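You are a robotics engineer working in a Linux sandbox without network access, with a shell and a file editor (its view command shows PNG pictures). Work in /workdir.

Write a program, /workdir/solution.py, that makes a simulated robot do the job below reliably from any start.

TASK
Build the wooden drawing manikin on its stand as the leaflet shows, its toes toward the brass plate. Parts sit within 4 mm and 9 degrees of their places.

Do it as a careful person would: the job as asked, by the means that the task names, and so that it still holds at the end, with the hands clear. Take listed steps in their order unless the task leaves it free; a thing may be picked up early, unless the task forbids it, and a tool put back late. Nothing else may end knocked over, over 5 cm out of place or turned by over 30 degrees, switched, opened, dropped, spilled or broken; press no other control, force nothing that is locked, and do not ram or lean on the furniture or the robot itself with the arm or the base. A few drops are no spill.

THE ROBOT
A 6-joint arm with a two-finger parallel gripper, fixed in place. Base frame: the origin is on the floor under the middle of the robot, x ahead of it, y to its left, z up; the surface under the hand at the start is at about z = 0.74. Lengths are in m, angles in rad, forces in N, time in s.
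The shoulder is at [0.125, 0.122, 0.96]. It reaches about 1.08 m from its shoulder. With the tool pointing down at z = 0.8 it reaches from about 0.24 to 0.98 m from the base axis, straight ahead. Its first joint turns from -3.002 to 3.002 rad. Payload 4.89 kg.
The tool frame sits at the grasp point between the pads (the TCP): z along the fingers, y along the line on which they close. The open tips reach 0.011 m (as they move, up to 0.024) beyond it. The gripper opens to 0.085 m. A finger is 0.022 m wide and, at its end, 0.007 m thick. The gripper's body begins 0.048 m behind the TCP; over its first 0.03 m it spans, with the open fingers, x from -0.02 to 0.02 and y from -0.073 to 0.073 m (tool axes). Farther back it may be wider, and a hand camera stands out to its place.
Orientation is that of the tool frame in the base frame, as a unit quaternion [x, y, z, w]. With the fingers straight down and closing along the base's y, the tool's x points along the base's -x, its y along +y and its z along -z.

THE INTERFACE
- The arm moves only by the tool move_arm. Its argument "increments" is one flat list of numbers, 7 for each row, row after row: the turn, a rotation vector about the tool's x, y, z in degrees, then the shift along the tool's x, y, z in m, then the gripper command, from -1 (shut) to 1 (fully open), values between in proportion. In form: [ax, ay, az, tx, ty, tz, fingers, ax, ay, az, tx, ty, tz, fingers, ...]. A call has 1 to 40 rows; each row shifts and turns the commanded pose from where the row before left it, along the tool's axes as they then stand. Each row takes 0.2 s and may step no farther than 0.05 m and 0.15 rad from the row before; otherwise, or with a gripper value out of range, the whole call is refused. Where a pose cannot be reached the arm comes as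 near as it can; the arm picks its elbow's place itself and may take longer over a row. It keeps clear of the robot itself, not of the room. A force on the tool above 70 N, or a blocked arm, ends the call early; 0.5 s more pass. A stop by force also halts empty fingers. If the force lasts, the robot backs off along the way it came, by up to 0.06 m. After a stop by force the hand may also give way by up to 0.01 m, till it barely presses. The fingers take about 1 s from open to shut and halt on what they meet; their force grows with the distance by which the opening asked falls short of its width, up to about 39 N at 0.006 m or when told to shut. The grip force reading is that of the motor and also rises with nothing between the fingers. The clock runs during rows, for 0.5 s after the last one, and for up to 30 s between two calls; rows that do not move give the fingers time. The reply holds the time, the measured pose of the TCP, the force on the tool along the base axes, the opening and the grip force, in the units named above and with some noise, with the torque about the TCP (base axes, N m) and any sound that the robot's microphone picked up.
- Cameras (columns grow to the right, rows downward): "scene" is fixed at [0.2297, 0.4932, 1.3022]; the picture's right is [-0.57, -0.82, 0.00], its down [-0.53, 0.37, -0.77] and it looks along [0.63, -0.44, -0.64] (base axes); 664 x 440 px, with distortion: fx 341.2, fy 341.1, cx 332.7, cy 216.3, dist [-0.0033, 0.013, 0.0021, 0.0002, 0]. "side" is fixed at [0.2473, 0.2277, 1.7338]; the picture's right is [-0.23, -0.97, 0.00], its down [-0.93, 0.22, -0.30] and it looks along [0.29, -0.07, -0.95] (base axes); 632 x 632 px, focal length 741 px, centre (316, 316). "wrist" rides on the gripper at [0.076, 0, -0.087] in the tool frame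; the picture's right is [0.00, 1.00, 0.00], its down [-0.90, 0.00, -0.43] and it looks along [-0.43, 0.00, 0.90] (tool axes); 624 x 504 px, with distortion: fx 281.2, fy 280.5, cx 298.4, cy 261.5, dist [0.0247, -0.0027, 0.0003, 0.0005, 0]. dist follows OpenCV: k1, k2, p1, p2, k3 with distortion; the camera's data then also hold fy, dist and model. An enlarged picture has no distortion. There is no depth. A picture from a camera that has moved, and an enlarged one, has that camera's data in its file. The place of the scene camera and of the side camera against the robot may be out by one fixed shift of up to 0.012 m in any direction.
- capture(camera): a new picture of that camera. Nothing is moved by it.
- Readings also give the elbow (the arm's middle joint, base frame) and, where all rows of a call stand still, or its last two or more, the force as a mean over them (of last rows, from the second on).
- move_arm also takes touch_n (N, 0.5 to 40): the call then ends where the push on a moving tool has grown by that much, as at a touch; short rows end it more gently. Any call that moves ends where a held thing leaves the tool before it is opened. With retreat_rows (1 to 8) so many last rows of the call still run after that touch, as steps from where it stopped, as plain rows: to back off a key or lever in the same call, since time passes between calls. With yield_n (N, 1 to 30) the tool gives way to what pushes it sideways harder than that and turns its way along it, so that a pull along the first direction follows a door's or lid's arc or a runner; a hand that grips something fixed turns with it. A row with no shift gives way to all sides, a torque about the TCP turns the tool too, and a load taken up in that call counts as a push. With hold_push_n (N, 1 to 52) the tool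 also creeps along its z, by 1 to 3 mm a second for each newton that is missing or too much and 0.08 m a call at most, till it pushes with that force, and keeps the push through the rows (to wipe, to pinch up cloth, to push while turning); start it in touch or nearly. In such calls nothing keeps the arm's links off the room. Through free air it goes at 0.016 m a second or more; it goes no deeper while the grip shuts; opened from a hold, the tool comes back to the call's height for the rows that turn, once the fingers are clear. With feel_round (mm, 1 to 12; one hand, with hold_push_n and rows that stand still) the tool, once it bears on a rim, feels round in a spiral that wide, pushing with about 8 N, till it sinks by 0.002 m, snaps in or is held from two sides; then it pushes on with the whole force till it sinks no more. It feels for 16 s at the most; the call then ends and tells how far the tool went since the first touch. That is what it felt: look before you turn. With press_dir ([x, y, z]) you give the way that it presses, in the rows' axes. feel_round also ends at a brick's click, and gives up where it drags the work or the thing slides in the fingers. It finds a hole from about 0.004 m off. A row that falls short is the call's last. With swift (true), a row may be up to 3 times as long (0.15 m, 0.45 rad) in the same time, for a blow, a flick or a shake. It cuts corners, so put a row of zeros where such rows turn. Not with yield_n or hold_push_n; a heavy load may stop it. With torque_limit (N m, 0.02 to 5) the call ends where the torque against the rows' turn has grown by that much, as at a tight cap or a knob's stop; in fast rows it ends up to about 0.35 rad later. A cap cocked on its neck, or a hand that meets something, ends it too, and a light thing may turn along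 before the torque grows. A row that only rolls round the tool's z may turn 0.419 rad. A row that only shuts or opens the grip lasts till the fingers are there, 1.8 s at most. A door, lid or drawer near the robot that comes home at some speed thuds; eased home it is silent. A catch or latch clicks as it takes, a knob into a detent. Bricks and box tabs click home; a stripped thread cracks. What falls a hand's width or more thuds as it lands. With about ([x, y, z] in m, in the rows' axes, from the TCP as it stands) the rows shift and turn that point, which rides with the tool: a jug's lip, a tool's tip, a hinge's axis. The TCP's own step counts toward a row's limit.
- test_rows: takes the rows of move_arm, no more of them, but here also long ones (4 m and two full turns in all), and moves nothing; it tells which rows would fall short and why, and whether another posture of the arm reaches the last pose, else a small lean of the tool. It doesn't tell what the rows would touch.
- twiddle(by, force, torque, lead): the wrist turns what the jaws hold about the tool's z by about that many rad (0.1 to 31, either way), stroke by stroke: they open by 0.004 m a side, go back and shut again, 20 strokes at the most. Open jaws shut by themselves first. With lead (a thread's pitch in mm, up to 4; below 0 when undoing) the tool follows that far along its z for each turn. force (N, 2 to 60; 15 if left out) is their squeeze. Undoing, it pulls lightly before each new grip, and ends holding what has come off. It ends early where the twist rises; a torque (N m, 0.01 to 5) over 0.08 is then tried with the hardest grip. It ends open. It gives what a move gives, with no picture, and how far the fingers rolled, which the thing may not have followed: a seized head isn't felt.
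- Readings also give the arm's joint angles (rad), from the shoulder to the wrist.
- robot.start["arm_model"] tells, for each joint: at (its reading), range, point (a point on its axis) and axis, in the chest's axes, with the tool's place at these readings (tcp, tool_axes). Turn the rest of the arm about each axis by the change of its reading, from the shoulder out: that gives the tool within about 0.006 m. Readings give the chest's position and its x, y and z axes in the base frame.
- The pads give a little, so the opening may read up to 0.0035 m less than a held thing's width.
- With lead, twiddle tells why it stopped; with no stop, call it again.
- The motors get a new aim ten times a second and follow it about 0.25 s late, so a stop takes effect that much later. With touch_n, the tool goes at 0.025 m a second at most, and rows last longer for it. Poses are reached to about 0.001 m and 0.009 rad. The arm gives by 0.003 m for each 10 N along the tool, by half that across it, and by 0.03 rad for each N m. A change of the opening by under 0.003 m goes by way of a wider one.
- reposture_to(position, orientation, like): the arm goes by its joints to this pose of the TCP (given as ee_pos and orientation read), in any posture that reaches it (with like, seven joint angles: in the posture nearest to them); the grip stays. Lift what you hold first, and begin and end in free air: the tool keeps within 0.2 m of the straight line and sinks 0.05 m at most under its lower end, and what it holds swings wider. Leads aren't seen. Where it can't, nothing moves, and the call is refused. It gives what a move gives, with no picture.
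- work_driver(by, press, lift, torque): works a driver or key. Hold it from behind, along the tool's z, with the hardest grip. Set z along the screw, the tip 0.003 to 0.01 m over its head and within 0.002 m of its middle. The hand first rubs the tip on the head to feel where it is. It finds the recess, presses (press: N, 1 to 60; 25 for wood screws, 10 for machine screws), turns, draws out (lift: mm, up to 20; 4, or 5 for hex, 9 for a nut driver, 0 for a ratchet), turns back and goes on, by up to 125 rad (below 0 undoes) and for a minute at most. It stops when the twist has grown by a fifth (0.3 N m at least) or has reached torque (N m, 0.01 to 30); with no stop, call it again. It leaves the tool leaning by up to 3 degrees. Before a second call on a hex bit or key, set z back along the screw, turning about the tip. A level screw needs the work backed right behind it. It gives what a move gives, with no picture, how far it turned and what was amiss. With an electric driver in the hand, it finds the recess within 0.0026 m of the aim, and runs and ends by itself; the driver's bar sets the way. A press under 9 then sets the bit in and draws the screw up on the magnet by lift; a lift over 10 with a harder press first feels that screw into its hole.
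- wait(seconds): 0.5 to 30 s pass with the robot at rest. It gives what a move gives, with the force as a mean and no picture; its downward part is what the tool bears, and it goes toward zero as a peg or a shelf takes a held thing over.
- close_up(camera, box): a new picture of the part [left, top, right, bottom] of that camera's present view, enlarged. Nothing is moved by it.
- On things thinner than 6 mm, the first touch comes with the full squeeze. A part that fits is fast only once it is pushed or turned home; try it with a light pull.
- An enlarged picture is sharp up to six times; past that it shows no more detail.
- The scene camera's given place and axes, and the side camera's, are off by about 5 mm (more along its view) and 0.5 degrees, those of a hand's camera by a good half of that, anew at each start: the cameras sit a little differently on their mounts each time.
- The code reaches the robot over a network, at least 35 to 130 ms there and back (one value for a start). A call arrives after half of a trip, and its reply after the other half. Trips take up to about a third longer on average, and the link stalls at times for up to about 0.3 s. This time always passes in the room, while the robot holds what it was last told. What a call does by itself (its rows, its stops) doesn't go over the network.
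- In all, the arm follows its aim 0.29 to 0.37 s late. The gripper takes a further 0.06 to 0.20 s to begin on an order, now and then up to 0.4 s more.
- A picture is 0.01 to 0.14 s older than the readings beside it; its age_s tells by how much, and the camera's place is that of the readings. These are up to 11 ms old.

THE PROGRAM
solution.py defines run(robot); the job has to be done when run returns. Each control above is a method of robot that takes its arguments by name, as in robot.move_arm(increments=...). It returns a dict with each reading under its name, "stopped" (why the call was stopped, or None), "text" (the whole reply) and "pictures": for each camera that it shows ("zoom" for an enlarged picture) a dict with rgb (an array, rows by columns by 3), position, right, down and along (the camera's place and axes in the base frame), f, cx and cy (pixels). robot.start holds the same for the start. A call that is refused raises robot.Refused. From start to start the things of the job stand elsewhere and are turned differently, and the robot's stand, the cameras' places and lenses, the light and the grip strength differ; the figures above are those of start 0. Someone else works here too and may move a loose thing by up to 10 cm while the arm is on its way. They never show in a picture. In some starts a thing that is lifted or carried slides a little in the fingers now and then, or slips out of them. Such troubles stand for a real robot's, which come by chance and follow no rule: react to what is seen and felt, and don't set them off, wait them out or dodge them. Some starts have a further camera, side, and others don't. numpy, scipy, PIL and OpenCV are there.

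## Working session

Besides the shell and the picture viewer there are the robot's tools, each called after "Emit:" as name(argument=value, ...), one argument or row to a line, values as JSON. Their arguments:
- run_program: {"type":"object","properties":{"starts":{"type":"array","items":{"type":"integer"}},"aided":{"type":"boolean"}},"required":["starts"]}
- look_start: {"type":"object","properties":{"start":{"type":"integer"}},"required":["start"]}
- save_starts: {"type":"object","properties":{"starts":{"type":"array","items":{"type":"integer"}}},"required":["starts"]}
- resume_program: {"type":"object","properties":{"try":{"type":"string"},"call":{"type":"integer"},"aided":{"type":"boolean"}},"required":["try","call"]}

Start 0 reads:
time_s: 0.0
ee_pos: [0.4594, -0.0627, 1.0062]
orientation: [-0.002, 1.0, -0.001, 0.0]
force: [0.0, 0.0, -0.2]
ft_torque: [-0.02, -0.01, 0.01]
finger_gap: 0.0854
finger_force: 0.0
joint angles: [-0.494, -0.213, 0.0, 2.114, 1.902, 1.573, -0.496]
elbow: [-0.0156, 0.0476, 1.3751]
chest position: [0.0, -0.0001, 0.9601]
chest axes: [[1.0, 0.0004, 0.0], [-0.0004, 1.0, 0.0], [0.0, 0.0, 1.0]]
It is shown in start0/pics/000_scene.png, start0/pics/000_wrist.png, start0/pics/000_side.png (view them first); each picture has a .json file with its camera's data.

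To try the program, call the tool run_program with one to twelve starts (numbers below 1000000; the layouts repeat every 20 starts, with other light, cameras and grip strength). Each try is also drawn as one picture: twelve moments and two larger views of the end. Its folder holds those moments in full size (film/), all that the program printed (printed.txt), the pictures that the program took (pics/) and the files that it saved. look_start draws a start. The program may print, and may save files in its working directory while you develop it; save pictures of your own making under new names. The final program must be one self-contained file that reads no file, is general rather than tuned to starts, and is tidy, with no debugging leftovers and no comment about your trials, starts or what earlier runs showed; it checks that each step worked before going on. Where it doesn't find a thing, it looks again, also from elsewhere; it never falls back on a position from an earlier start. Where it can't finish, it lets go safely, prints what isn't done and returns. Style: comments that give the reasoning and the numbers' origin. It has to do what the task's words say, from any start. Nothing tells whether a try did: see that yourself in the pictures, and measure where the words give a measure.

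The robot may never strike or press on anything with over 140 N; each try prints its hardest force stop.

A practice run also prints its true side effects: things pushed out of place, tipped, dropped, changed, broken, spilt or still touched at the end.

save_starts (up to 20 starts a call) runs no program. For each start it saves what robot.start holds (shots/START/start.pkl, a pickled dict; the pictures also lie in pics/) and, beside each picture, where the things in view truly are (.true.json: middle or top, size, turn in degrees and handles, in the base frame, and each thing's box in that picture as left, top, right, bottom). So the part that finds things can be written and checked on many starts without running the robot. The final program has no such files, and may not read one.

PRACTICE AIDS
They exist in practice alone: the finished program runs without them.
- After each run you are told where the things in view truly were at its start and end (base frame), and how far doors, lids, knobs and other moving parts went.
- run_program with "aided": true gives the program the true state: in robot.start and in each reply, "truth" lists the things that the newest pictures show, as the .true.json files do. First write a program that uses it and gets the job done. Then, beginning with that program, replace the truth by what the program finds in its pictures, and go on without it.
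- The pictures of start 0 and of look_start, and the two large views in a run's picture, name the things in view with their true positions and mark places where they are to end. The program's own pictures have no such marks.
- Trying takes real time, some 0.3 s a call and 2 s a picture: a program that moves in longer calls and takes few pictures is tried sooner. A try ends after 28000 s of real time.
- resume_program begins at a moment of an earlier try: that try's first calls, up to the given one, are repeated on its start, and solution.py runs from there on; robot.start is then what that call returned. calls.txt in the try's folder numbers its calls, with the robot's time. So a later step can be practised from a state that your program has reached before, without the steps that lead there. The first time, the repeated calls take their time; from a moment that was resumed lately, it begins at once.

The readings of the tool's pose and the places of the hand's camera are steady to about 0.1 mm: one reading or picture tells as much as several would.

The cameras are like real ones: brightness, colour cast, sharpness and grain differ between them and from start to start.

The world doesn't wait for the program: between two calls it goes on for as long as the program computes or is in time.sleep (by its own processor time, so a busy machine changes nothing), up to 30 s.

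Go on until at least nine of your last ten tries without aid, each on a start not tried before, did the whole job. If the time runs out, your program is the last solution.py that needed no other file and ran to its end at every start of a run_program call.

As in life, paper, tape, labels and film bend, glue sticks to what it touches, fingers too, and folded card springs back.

```bash
cd /workdir; ls -laR . | head -50; cat start0/pics/*.json; nproc; free -g
```

```text
.:
total 16
drwxr-xr-x  4 agent agent 4096 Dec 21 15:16 .
drwxr-xr-x 22 root  root  4096 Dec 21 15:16 ..
drwxr-xr-x  2 agent agent 4096 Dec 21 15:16 pics
drwxr-xr-x  3 agent agent 4096 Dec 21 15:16 start0

./pics:
total 8
drwxr-xr-x 2 agent agent 4096 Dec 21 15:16 .
drwxr-xr-x 4 agent agent 4096 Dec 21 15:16 ..

./start0:
total 12
drwxr-xr-x 3 agent agent 4096 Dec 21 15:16 .
drwxr-xr-x 4 agent agent 4096 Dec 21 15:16 ..
drwxr-xr-x 2 agent agent 4096 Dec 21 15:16 pics

./start0/pics:
total 1320
drwxr-xr-x 2 agent agent   4096 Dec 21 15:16 .
drwxr-xr-x 3 agent agent   4096 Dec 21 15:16 ..
-rw-r--r-- 1 agent agent    273 Jan  1  1970 000_scene.json
-rw-r--r-- 1 agent agent 390507 Jan  1  1970 000_scene.png
-rw-r--r-- 1 agent agent    198 Jan  1  1970 000_side.json
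-rw-r--r-- 1 agent agent 550507 Jan  1  1970 000_side.png
-rw-r--r-- 1 agent agent    276 Jan  1  1970 000_wrist.json
-rw-r--r-- 1 agent agent 383094 Jan  1  1970 000_wrist.png
{"position": [0.2297, 0.4932, 1.3022], "right": [-0.5746, -0.8184, 0.0], "down": [-0.5263, 0.3695, -0.7659], "along": [0.6268, -0.44, -0.643], "f": 341.2, "cx": 332.7, "cy": 216.3, "fy": 341.1, "dist": [-0.0033, 0.013, 0.0021, 0.0002, 0], "model": "radial", "age_s": 0.055}{"position": [0.2473, 0.2277, 1.7338], "right": [-0.2315, -0.9728, 0.0], "down": [-0.9272, 0.2207, -0.3027], "along": [0.2945, -0.0701, -0.9531], "f": 740.9, "cx": 316.0, "cy": 316.0, "age_s": 0.04}{"position": [0.3824, -0.0618, 1.0925], "right": [-0.0031, 1.0, -0.0032], "down": [0.9026, 0.0041, 0.4304], "along": [0.4304, -0.0016, -0.9026], "f": 281.2, "cx": 298.4, "cy": 261.5, "fy": 280.5, "dist": [0.0247, -0.0027, 0.0003, 0.0005, 0], "model": "radial", "age_s": 0.025}2
               total        used        free      shared  buff/cache   available
Mem:               3           0           3           0           0           3
Swap:              0           0           0
```

View /workdir/start0/pics/000_scene.png

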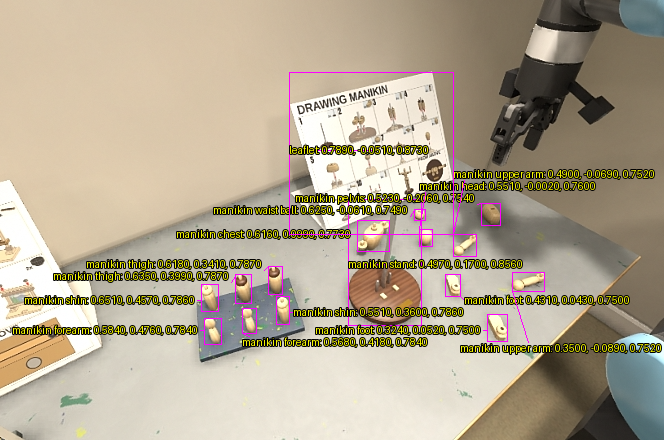

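View /workdir/start0/pics/000_wrist.png

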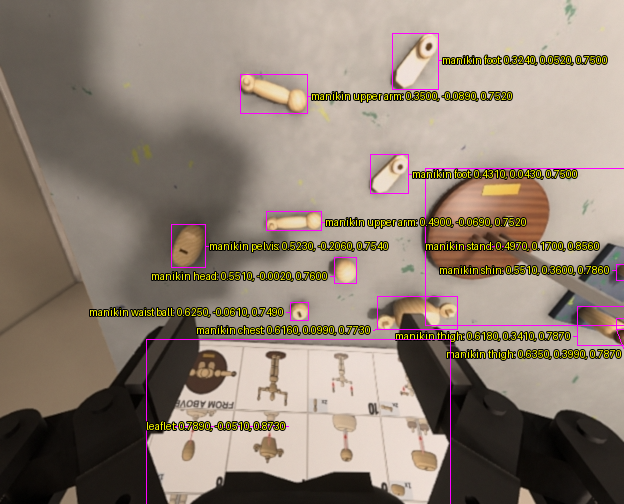

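View /workdir/start0/pics/000_side.png

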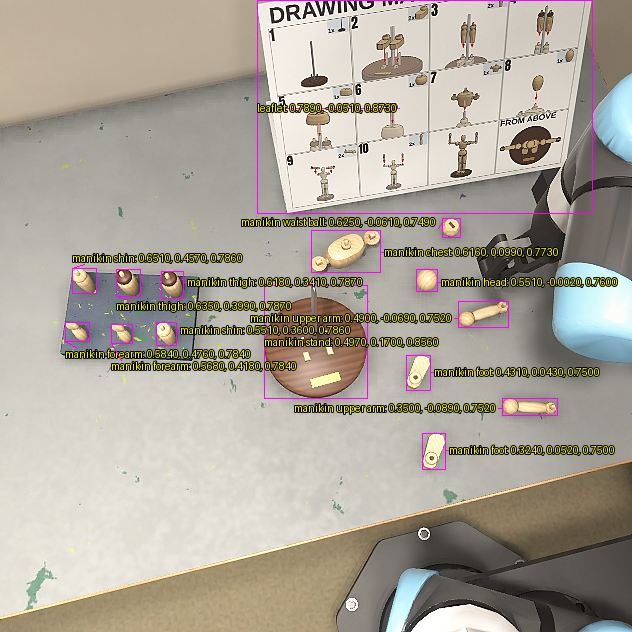

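Emit:
save_starts(
  starts=[0,1,2,3,4,5,6,7,8,9,10,11,12,13,14,15,16,17,18,19],
)

```text
shots/0: start.pkl, pics/000_scene.true.json, pics/000_wrist.true.json, pics/000_side.true.json
shots/1: start.pkl, pics/000_scene.true.json, pics/000_wrist.true.json, pics/000_side.true.json
shots/2: start.pkl, pics/000_scene.true.json, pics/000_wrist.true.json, pics/000_side.true.json
shots/3: start.pkl, pics/000_scene.true.json, pics/000_wrist.true.json, pics/000_side.true.json
shots/4: start.pkl, pics/000_scene.true.json, pics/000_wrist.true.json, pics/000_side.true.json
shots/5: start.pkl, pics/000_scene.true.json, pics/000_wrist.true.json, pics/000_side.true.json
shots/6: start.pkl, pics/000_scene.true.json, pics/000_wrist.true.json, pics/000_side.true.json
shots/7: start.pkl, pics/000_scene.true.json, pics/000_wrist.true.json, pics/000_side.true.json
shots/8: start.pkl, pics/000_scene.true.json, pics/000_wrist.true.json, pics/000_side.true.json
shots/9: start.pkl, pics/000_scene.true.json, pics/000_wrist.true.json, pics/000_side.true.json
shots/10: start.pkl, pics/000_scene.true.json, pics/000_wrist.true.json, pics/000_side.true.json
shots/11: start.pkl, pics/000_scene.true.json, pics/000_wrist.true.json, pics/000_side.true.json
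shots/12: start.pkl, pics/000_scene.true.json, pics/000_wrist.true.json, pics/000_side.true.json
shots/13: start.pkl, pics/000_scene.true.json, pics/000_wrist.true.json, pics/000_side.true.json
shots/14: start.pkl, pics/000_scene.true.json, pics/000_wrist.true.json, pics/000_side.true.json
shots/15: start.pkl, pics/000_scene.true.json, pics/000_wrist.true.json, pics/000_side.true.json
shots/16: start.pkl, pics/000_scene.true.json, pics/000_wrist.true.json, pics/000_side.true.json
shots/17: start.pkl, pics/000_scene.true.json, pics/000_wrist.true.json, pics/000_side.true.json
shots/18: start.pkl, pics/000_scene.true.json, pics/000_wrist.true.json, pics/000_side.true.json
shots/19: start.pkl, pics/000_scene.true.json, pics/000_wrist.true.json, pics/000_side.true.json
```

```bash
cd /workdir; ls -R shots/0; cat shots/0/pics/000_side.true.json; echo; python3 -c "
import pickle
d=pickle.load(open('shots/0/start.pkl','rb'))
for k,v in d.items():
    if k=='pictures':
        for c,p in v.items(): print(c,{a:(b.shape if a=='rgb' else b) for a,b in p.items()})
    else: print(k,v)
"; python3 -V; pip list 2>/dev/null; which gcc g++ cc
```

```text
shots/0:
pics
start.pkl

shots/0/pics:
000_scene.json
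000_scene.png
000_scene.true.json
000_side.json
000_side.png
000_side.true.json
000_wrist.json
000_wrist.png
000_wrist.true.json
{"time_s": 0.0, "things": [{"name": "manikin stand", "centre": [0.497, 0.17, 0.856], "size": [0.14, 0.14, 0.233], "yaw": -88.0, "tilt": 0, "foot_top_z": [0.74, 0.973], "box": [264, 285, 367, 398]}, {"name": "manikin foot", "centre": [0.431, 0.043, 0.75], "size": [0.022, 0.047, 0.02], "yaw": 51.0, "tilt": 0, "foot_top_z": [0.74, 0.76], "box": [406, 355, 430, 390]}, {"name": "manikin foot", "centre": [0.324, 0.052, 0.75], "size": [0.022, 0.047, 0.02], "yaw": 56.0, "tilt": 0, "foot_top_z": [0.74, 0.76], "box": [422, 433, 445, 469]}, {"name": "manikin shin", "centre": [0.551, 0.36, 0.786], "size": [0.02, 0.02, 0.068], "yaw": -106.0, "tilt": 0, "foot_top_z": [0.752, 0.82], "box": [156, 322, 176, 345]}, {"name": "manikin shin", "centre": [0.651, 0.457, 0.786], "size": [0.02, 0.02, 0.068], "yaw": -106.0, "tilt": 0, "foot_top_z": [0.752, 0.82], "box": [72, 268, 96, 293]}, {"name": "manikin thigh", "centre": [0.635, 0.399, 0.787], "size": [0.024, 0.024, 0.07], "yaw": -106.0, "tilt": 0, "foot_top_z": [0.752, 0.822], "box": [116, 269, 140, 296]}, {"name": "manikin thigh", "centre": [0.618, 0.341, 0.787], "size": [0.024, 0.024, 0.07], "yaw": -106.0, "tilt": 0, "foot_top_z": [0.752, 0.822], "box": [161, 271, 183, 298]}, {"name": "manikin pelvis", "centre": [0.523, -0.206, 0.754], "size": [0.058, 0.032, 0.028], "yaw": -27.0, "tilt": 0, "foot_top_z": [0.74, 0.768]}, {"name": "manikin waist ball", "centre": [0.625, -0.061, 0.749], "size": [0.026, 0.026, 0.018], "yaw": 112.0, "tilt": 0, "foot_top_z": [0.74, 0.758], "box": [442, 218, 460, 237]}, {"name": "manikin chest", "centre": [0.616, 0.099, 0.773], "size": [0.106, 0.034, 0.067], "yaw": -75.0, "tilt": 0, "foot_top_z":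 [0.74, 0.807], "box": [311, 230, 380, 272]}, {"name": "manikin head", "centre": [0.551, -0.002, 0.76], "size": [0.029, 0.029, 0.04], "yaw": 165.0, "tilt": 0, "foot_top_z": [0.74, 0.78], "box": [416, 269, 437, 291]}, {"name": "manikin upper arm", "centre": [0.49, -0.069, 0.752], "size": [0.071, 0.021, 0.024], "yaw": -86.0, "tilt": 0, "foot_top_z": [0.74, 0.764], "box": [458, 301, 508, 327]}, {"name": "manikin forearm", "centre": [0.584, 0.476, 0.784], "size": [0.017, 0.015, 0.065], "yaw": -106.0, "tilt": 0, "foot_top_z": [0.752, 0.817], "box": [65, 322, 89, 341]}, {"name": "manikin upper arm", "centre": [0.35, -0.089, 0.752], "size": [0.071, 0.021, 0.024], "yaw": -107.0, "tilt": 0, "foot_top_z": [0.74, 0.764], "box": [502, 398, 557, 415]}, {"name": "manikin forearm", "centre": [0.568, 0.418, 0.784], "size": [0.017, 0.015, 0.065], "yaw": -106.0, "tilt": 0, "foot_top_z": [0.752, 0.817], "box": [111, 324, 132, 343]}, {"name": "leaflet", "centre": [0.789, -0.051, 0.873], "size": [0.42, 0.193, 0.265], "yaw": -93.0, "tilt": 0, "foot_top_z": [0.74, 1.005], "box": [257, 0, 592, 213]}]}
stopped None
text time_s: 0.0
ee_pos: [0.4594, -0.0627, 1.0062]
orientation: [-0.002, 1.0, -0.001, 0.0]
force: [0.0, 0.0, -0.2]
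ft_torque: [-0.02, -0.01, 0.01]
finger_gap: 0.0854
finger_force: 0.0
joint angles: [-0.494, -0.213, 0.0, 2.114, 1.902, 1.573, -0.496]
elbow: [-0.0156, 0.0476, 1.3751]
chest position: [0.0, -0.0001, 0.9601]
chest axes: [[1.0, 0.0004, 0.0], [-0.0004, 1.0, 0.0], [0.0, 0.0, 1.0]]
time_s 0.0
ee_pos [0.4594, -0.0627, 1.0062]
orientation [-0.002, 1.0, -0.001, 0.0]
force [0.0, 0.0, -0.2]
ft_torque [-0.02, -0.01, 0.01]
finger_gap 0.0854
finger_force 0.0
joint angles [-0.494, -0.213, 0.0, 2.114, 1.902, 1.573, -0.496]
elbow [-0.0156, 0.0476, 1.3751]
chest position [0.0, -0.0001, 0.9601]
chest axes [[1.0, 0.0004, 0.0], [-0.0004, 1.0, 0.0], [0.0, 0.0, 1.0]]
scene {'position': array([0.2297, 0.4932, 1.3022]), 'right': array([-0.5746, -0.8184,  0.    ]), 'down': array([-0.5263,  0.3695, -0.7659]), 'along': array([ 0.6268, -0.44  , -0.643 ]), 'f': 341.2, 'cx': 332.7, 'cy': 216.3, 'fy': 341.1, 'dist': array([-0.0033,  0.013 ,  0.0021,  0.0002,  0.    ]), 'model': 'radial', 'age_s': 0.055, 'rgb': (440, 664, 3)}
wrist {'position': array([ 0.3824, -0.0618,  1.0925]), 'right': array([-0.0031,  1.    , -0.0032]), 'down': array([0.9026, 0.0041, 0.4304]), 'along': array([ 0.4304, -0.0016, -0.9026]), 'f': 281.2, 'cx': 298.4, 'cy': 261.5, 'fy': 280.5, 'dist': array([ 0.0247, -0.0027,  0.0003,  0.0005,  0.    ]), 'model': 'radial', 'age_s': 0.025, 'rgb': (504, 624, 3)}
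side {'position': array([0.2473, 0.2277, 1.7338]), 'right': array([-0.2315, -0.9728,  0.    ]), 'down': array([-0.9272,  0.2207, -0.3027]), 'along': array([ 0.2945, -0.0701, -0.9531]), 'f': 740.9, 'cx': 316.0, 'cy': 316.0, 'age_s': 0.04, 'rgb': (632, 632, 3)}
arm_model {'at': [-0.49323, -0.21241, 0.0, 2.11394, 1.90293, 1.57184, -0.4955], 'range': [[-2.96706, 2.96706], [-1.65806, 1.95477], [0.0, 0.0], [0.03491, 2.86234], [-1.15192, 4.76475], [-2.96706, 2.96706], [-3.05433, 3.05433]], 'point': [[0.06, 0.0, 0.0], [0.1253, 0.1215, 0.0], [0.1253, 0.1215, 0.0], [-0.0156, 0.0486, 0.4155], [0.311, -0.127, 0.2881], [0.3711, -0.0151, 0.2881], [0.4592, -0.0626, 0.1882]], 'axis': [[0.0, 0.0, 1.0], [0.4735, 0.8808, 0.0], [0.0, 0.0, 0.0], [0.4735, 0.8808, 0.0], [-0.4735, -0.8808, 0.0], [-0.8808, 0.4735, -0.0013], [0.0007, -0.0015, -1.0]], 'slides': [False, False, False, False, False, False, False], 'tcp': [0.4593, -0.0628, 0.0462], 'tool_axes': [[-1.0, -0.0023, -0.0007], [-0.0023, 1.0, -0.0015], [0.0007, -0.0015, -1.0]]}
Python 3.13.15which: no gcc in (/usr/local/sbin:/usr/local/bin:/usr/sbin:/usr/bin:/sbin:/bin)
which: no g++ in (/usr/local/sbin:/usr/local/bin:/usr/sbin:/usr/bin:/sbin:/bin)
which: no cc in (/usr/local/sbin:/usr/local/bin:/usr/sbin:/usr/bin:/sbin:/bin)
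```

```bash
cd /workdir; python3 -c "
import numpy, scipy, cv2, PIL; print(numpy.__version__, scipy.__version__, cv2.__version__, PIL.__version__)
try:
    import matplotlib; print('mpl')
except Exception as e: print(e)
import importlib.metadata as m
print([d.metadata['Name'] for d in m.distributions()])
"
cat > solution.py <<'E'
import numpy as np
def run(robot):
    for box in [[257,0,430,120],[420,0,593,120],[257,100,430,220],[420,90,593,210],[257,0,593,220],[260,280,380,400],[300,210,470,300],[50,250,210,370],[395,290,565,475]]:
        r=robot.close_up(camera='side',box=box)
        print(r['text'], {k:(v.shape if k=='rgb' else v) for k,v in r['pictures']['zoom'].items()})
    r=robot.close_up(camera='scene',box=[285,65,460,235])
    r=robot.close_up(camera='scene',box=[190,250,310,370])
    r=robot.close_up(camera='scene',box=[340,190,450,330])
    r=robot.close_up(camera='wrist',box=[140,330,460,504])
    print(r.keys())
E
python3 - <<'E'
import cv2, numpy as np
ims=[]
for s in range(20):
    im=cv2.imread(f'/workdir/shots/{s}/pics/000_scene.png')
    im=cv2.resize(im,(480,320),interpolation=cv2.INTER_AREA)
    cv2.putText(im,str(s),(5,25),0,0.9,(0,0,255),2)
    ims.append(im)
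cv2.imwrite('/workdir/pics/all_scene.png',np.vstack([np.hstack(ims[i*4:i*4+4]) for i in range(5)]))
E
```

```text
2.3.5 1.16.1 4.12.0 12.3.0
No module named 'matplotlib'
['opencv-python-headless', 'PyOpenGL', 'scipy', 'pillow', 'fsspec', 'numpy', 'absl-py', 'glfw', 'mujoco', 'etils', 'typing_extensions', 'importlib_resources', 'zipp']
```

Emit:
run_program(
  starts=[0],
  aided=true,
)

```text
start 0: the program ran to its end; ended at 1 s after 13 calls; force stops 0; side effects: none; picture: runs/002_start0/film.png
truly, at the start (base frame, m): manikin stand middle [0.497, 0.17, 0.856], turned -88.0 degrees; manikin foot middle [0.431, 0.043, 0.75], turned 51.0 degrees; manikin foot middle [0.324, 0.052, 0.75], turned 56.0 degrees; manikin shin middle [0.551, 0.36, 0.786], turned -106.0 degrees; manikin shin middle [0.651, 0.457, 0.786], turned -106.0 degrees; manikin thigh middle [0.635, 0.399, 0.787], turned -106.0 degrees; manikin thigh middle [0.618, 0.341, 0.787], turned -106.0 degrees; manikin pelvis middle [0.523, -0.206, 0.754], turned -27.0 degrees; manikin waist ball middle [0.625, -0.061, 0.749], turned 112.0 degrees; manikin chest middle [0.616, 0.099, 0.773], turned -75.0 degrees; manikin head middle [0.551, -0.002, 0.76], turned 165.0 degrees; manikin upper arm middle [0.49, -0.069, 0.752], turned -86.0 degrees; manikin forearm middle [0.584, 0.476, 0.784], turned -106.0 degrees; manikin upper arm middle [0.35, -0.089, 0.752], turned -107.0 degrees; manikin forearm middle [0.568, 0.418, 0.784], turned -106.0 degrees; leaflet middle [0.789, -0.051, 0.873], turned -93.0 degrees
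truly, at the end (base frame, m): manikin stand middle [0.497, 0.17, 0.856], turned -88.0 degrees; manikin foot middle [0.431, 0.043, 0.75], turned 51.0 degrees; manikin foot middle [0.324, 0.052, 0.75], turned 56.0 degrees; manikin shin middle [0.551, 0.36, 0.786], turned -106.0 degrees; manikin shin middle [0.651, 0.457, 0.786], turned -106.0 degrees; manikin thigh middle [0.635, 0.399, 0.787], turned -106.0 degrees; manikin thigh middle [0.618, 0.341, 0.787], turned -106.0 degrees; manikin pelvis middle [0.523, -0.206, 0.754], turned -27.0 degrees; manikin waist ball middle [0.625, -0.061, 0.749], turned 112.0 degrees; manikin chest middle [0.616, 0.099, 0.773], turned -75.0 degrees; manikin head middle [0.551, -0.002, 0.76], turned 165.0 degrees; manikin upper arm middle [0.49, -0.069, 0.752], turned -86.0 degrees; manikin forearm middle [0.584, 0.476, 0.784], turned -106.0 degrees; manikin upper arm middle [0.35, -0.089, 0.752], turned -107.0 degrees; manikin forearm middle [0.568, 0.418, 0.784], turned -106.0 degrees; leaflet middle [0.789, -0.051, 0.873], turned -93.0 degrees
and cy of its own {'position': array([0.2473, 0.2277, 1.7338]), 'right': array([-0.2315, -0.9728,  0.    ]), 'down': array([-0.9272,  0.2207, -0.3027]), 'along': array([ 0.2945, -0.0701, -0.9531]), 'f': 2706.6, 'cx': -379.9, 'cy': 1154.4, 'age_s': 0.053, 'rgb': (632, 632, 3)}
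3.65 times; it has an f, cx and cy of its own {'position': array([0.2473, 0.2277, 1.7338]), 'right': array([-0.2315, -0.9728,  0.    ]), 'down': array([-0.9272,  0.2207, -0.3027]), 'along': array([ 0.2945, -0.0701, -0.9531]), 'f': 2706.6, 'cx': 215.5, 'cy': 885.9, 'age_s': 0.032, 'rgb': (632, 632, 3)}
3.65 times; it has an f, cx and cy of its own {'position': array([0.2473, 0.2277, 1.7338]), 'right': array([-0.2315, -0.9728,  0.    ]), 'down': array([-0.9272,  0.2207, -0.3027]), 'along': array([ 0.2945, -0.0701, -0.9531]), 'f': 2706.6, 'cx': -379.9, 'cy': 922.4, 'age_s': 0.032, 'rgb': (632, 632, 3)}
1.88 times; it has an f, cx and cy of its own {'position': array([0.2473, 0.2277, 1.7338]), 'right': array([-0.2315, -0.9728,  0.    ]), 'down': array([-0.9272,  0.2207, -0.3027]), 'along': array([ 0.2945, -0.0701, -0.9531]), 'f': 1393.6, 'cx': 111.0, 'cy': 594.4, 'age_s': 0.045, 'rgb': (632, 632, 3)}
5.27 times; it has an f, cx and cy of its own {'position': array([0.2473, 0.2277, 1.7338]), 'right': array([-0.2315, -0.9728,  0.    ]), 'down': array([-0.9272,  0.2207, -0.3027]), 'along': array([ 0.2945, -0.0701, -0.9531]), 'f': 3901.9, 'cx': 294.9, 'cy': 189.6, 'age_s': 0.035, 'rgb': (632, 632, 3)}
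3.72 times; it has an f, cx and cy of its own {'position': array([0.2473, 0.2277, 1.7338]), 'right': array([-0.2315, -0.9728,  0.    ]), 'down': array([-0.9272,  0.2207, -0.3027]), 'along': array([ 0.2945, -0.0701, -0.9531]), 'f': 2754.3, 'cx': 59.5, 'cy': 542.8, 'age_s': 0.048, 'rgb': (632, 632, 3)}
3.95 times; it has an f, cx and cy of its own {'position': array([0.2473, 0.2277, 1.7338]), 'right': array([-0.2315, -0.9728,  0.    ]), 'down': array([-0.9272,  0.2207, -0.3027]), 'along': array([ 0.2945, -0.0701, -0.9531]), 'f': 2926.5, 'cx': 1050.7, 'cy': 339.7, 'age_s': 0.037, 'rgb': (632, 632, 3)}
3.42 times; it has an f, cx and cy of its own {'position': array([0.2473, 0.2277, 1.7338]), 'right': array([-0.2315, -0.9728,  0.    ]), 'down': array([-0.9272,  0.2207, -0.3027]), 'along': array([ 0.2945, -0.0701, -0.9531]), 'f': 2531.0, 'cx': -244.3, 'cy': 88.8, 'age_s': 0.027, 'rgb': (632, 632, 3)}
dict_keys(['stopped', 'text', '1.97 times; it has an f, cx and cy of its own', 'truth', 'pictures'])
```

View /workdir/pics/all_scene.png

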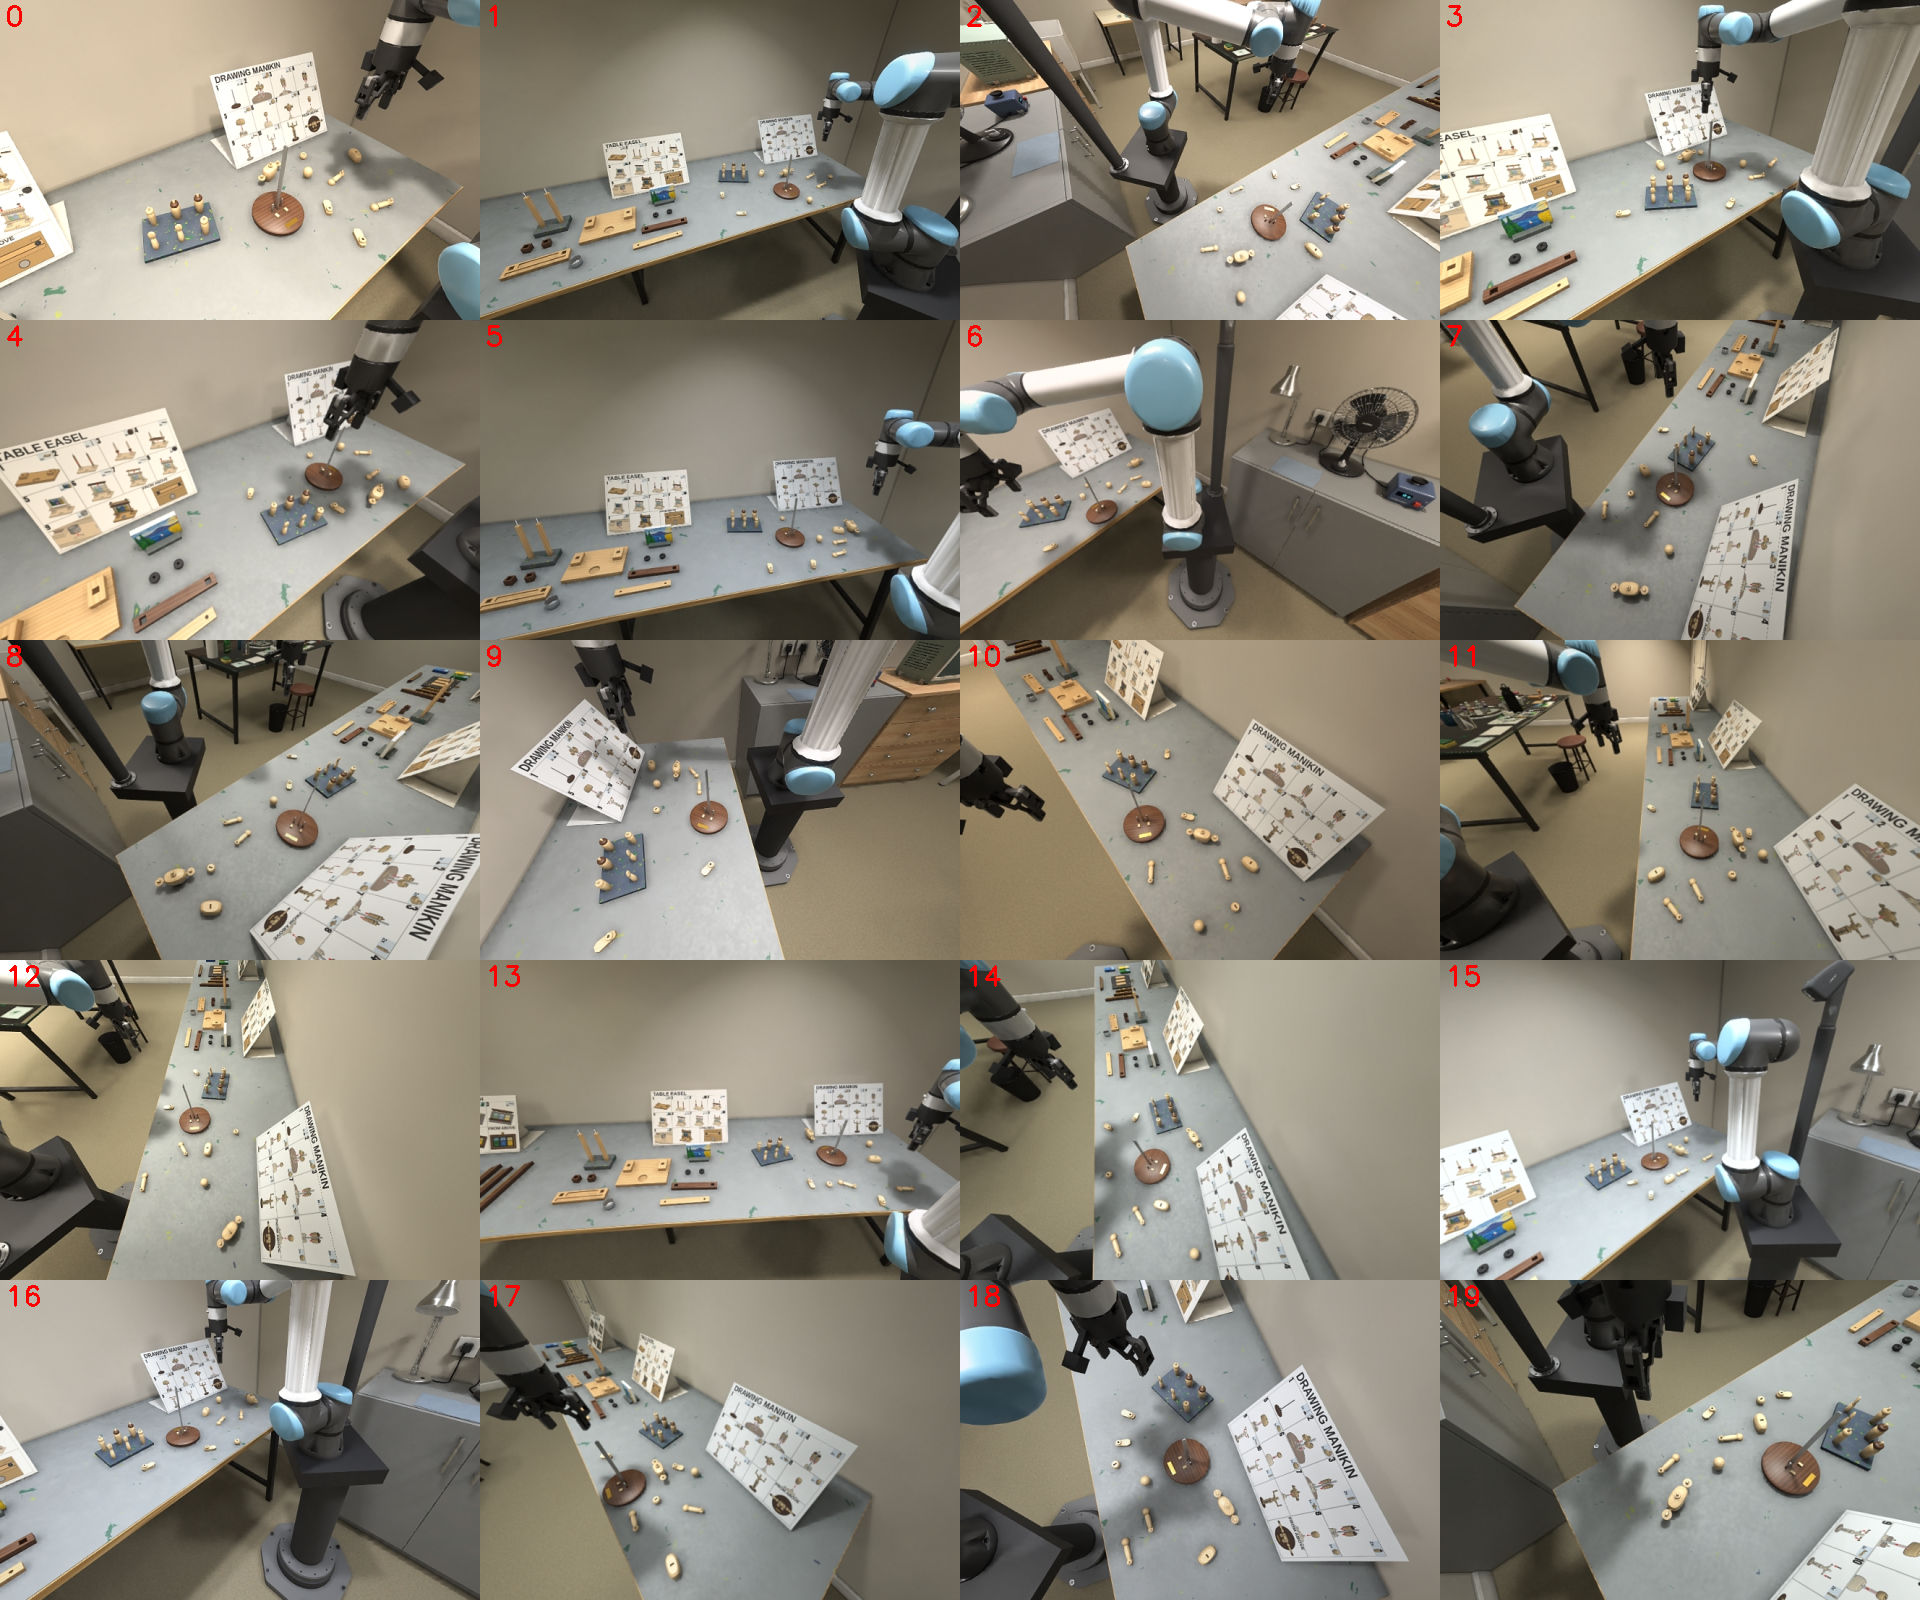

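```bash
cd /workdir; ls -R runs/002_start0; cat runs/002_start0/calls.txt; cat runs/002_start0/printed.txt | head -5 | cut -c1-600; python3 - <<'E'
import cv2,glob,numpy as np
fs=sorted(glob.glob('/workdir/runs/002_start0/pics/*zoom*.png'))
print(fs)
ims=[cv2.imread(f) for f in fs]
print([i.shape for i in ims])
cv2.imwrite('/workdir/pics/a.png',np.vstack([np.hstack(ims[0:2]),np.hstack(ims[2:4])]))
cv2.imwrite('/workdir/pics/b.png',np.vstack([np.hstack(ims[5:7]),np.hstack(ims[7:9])]))
E
```

```text
runs/002_start0:
calls.txt
film
film.png
pics
printed.txt
solution.py

runs/002_start0/film:
00_0s.png
01_0s.png
02_0s.png
03_0s.png
04_0s.png
05_0s.png
06_1s.png
07_1s.png
08_1s.png
09_1s.png
10_1s.png
11_1s.png

runs/002_start0/pics:
000_scene.json
000_scene.png
000_side.json
000_side.png
000_wrist.json
000_wrist.png
001_zoom.json
001_zoom.png
002_zoom.json
002_zoom.png
003_zoom.json
003_zoom.png
004_zoom.json
004_zoom.png
005_zoom.json
005_zoom.png
006_zoom.json
006_zoom.png
007_zoom.json
007_zoom.png
008_zoom.json
008_zoom.png
009_zoom.json
009_zoom.png
010_zoom.json
010_zoom.png
011_zoom.json
011_zoom.png
012_zoom.json
012_zoom.png
013_zoom.json
013_zoom.png
1 0.1 s close_up
2 0.2 s close_up
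3 0.3 s close_up
4 0.4 s close_up
5 0.4 s close_up
6 0.5 s close_up
7 0.6 s close_up
8 0.7 s close_up
9 0.8 s close_up
10 0.9 s close_up
11 0.9 s close_up
12 1.0 s close_up
13 1.1 s close_up
3.65 times; it has an f, cx and cy of its own {'position': array([0.2473, 0.2277, 1.7338]), 'right': array([-0.2315, -0.9728,  0.    ]), 'down': array([-0.9272,  0.2207, -0.3027]), 'along': array([ 0.2945, -0.0701, -0.9531]), 'f': 2706.6, 'cx': 215.5, 'cy': 1154.4, 'age_s': 0.029, 'rgb': (632, 632, 3)}
3.65 times; it has an f, cx and cy of its own {'position': array([0.2473, 0.2277, 1.7338]), 'right': array([-0.2315, -0.9728,  0.    ]), 'down': array([-0.9272,  0.2207, -0.3027]), 'along': array([ 0.2945, -0.0701, -0.9531]), 'f': 2706.6, 'cx': -379.9, 'cy': 1154.4, 'age_s': 0.053, 'rgb': (632, 632, 3)}
3.65 times; it has an f, cx and cy of its own {'position': array([0.2473, 0.2277, 1.7338]), 'right': array([-0.2315, -0.9728,  0.    ]), 'down': array([-0.9272,  0.2207, -0.3027]), 'along': array([ 0.2945, -0.0701, -0.9531]), 'f': 2706.6, 'cx': 215.5, 'cy': 885.9, 'age_s': 0.032, 'rgb': (632, 632, 3)}
3.65 times; it has an f, cx and cy of its own {'position': array([0.2473, 0.2277, 1.7338]), 'right': array([-0.2315, -0.9728,  0.    ]), 'down': array([-0.9272,  0.2207, -0.3027]), 'along': array([ 0.2945, -0.0701, -0.9531]), 'f': 2706.6, 'cx': -379.9, 'cy': 922.4, 'age_s': 0.032, 'rgb': (632, 632, 3)}
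1.88 times; it has an f, cx and cy of its own {'position': array([0.2473, 0.2277, 1.7338]), 'right': array([-0.2315, -0.9728,  0.    ]), 'down': array([-0.9272,  0.2207, -0.3027]), 'along': array([ 0.2945, -0.0701, -0.9531]), 'f': 1393.6, 'cx': 111.0, 'cy': 594.4, 'age_s': 0.045, 'rgb': (632, 632, 3)}
['/workdir/runs/002_start0/pics/001_zoom.png', '/workdir/runs/002_start0/pics/002_zoom.png', '/workdir/runs/002_start0/pics/003_zoom.png', '/workdir/runs/002_start0/pics/004_zoom.png', '/workdir/runs/002_start0/pics/005_zoom.png', '/workdir/runs/002_start0/pics/006_zoom.png', '/workdir/runs/002_start0/pics/007_zoom.png', '/workdir/runs/002_start0/pics/008_zoom.png', '/workdir/runs/002_start0/pics/009_zoom.png', '/workdir/runs/002_start0/pics/010_zoom.png', '/workdir/runs/002_start0/pics/011_zoom.png', '/workdir/runs/002_start0/pics/012_zoom.png', '/workdir/runs/002_start0/pics/013_zoom.png']
[(632, 632, 3), (632, 632, 3), (632, 632, 3), (632, 632, 3), (632, 632, 3), (632, 632, 3), (632, 632, 3), (632, 632, 3), (632, 632, 3), (441, 664, 3), (441, 664, 3), (441, 664, 3), (503, 624, 3)]
```

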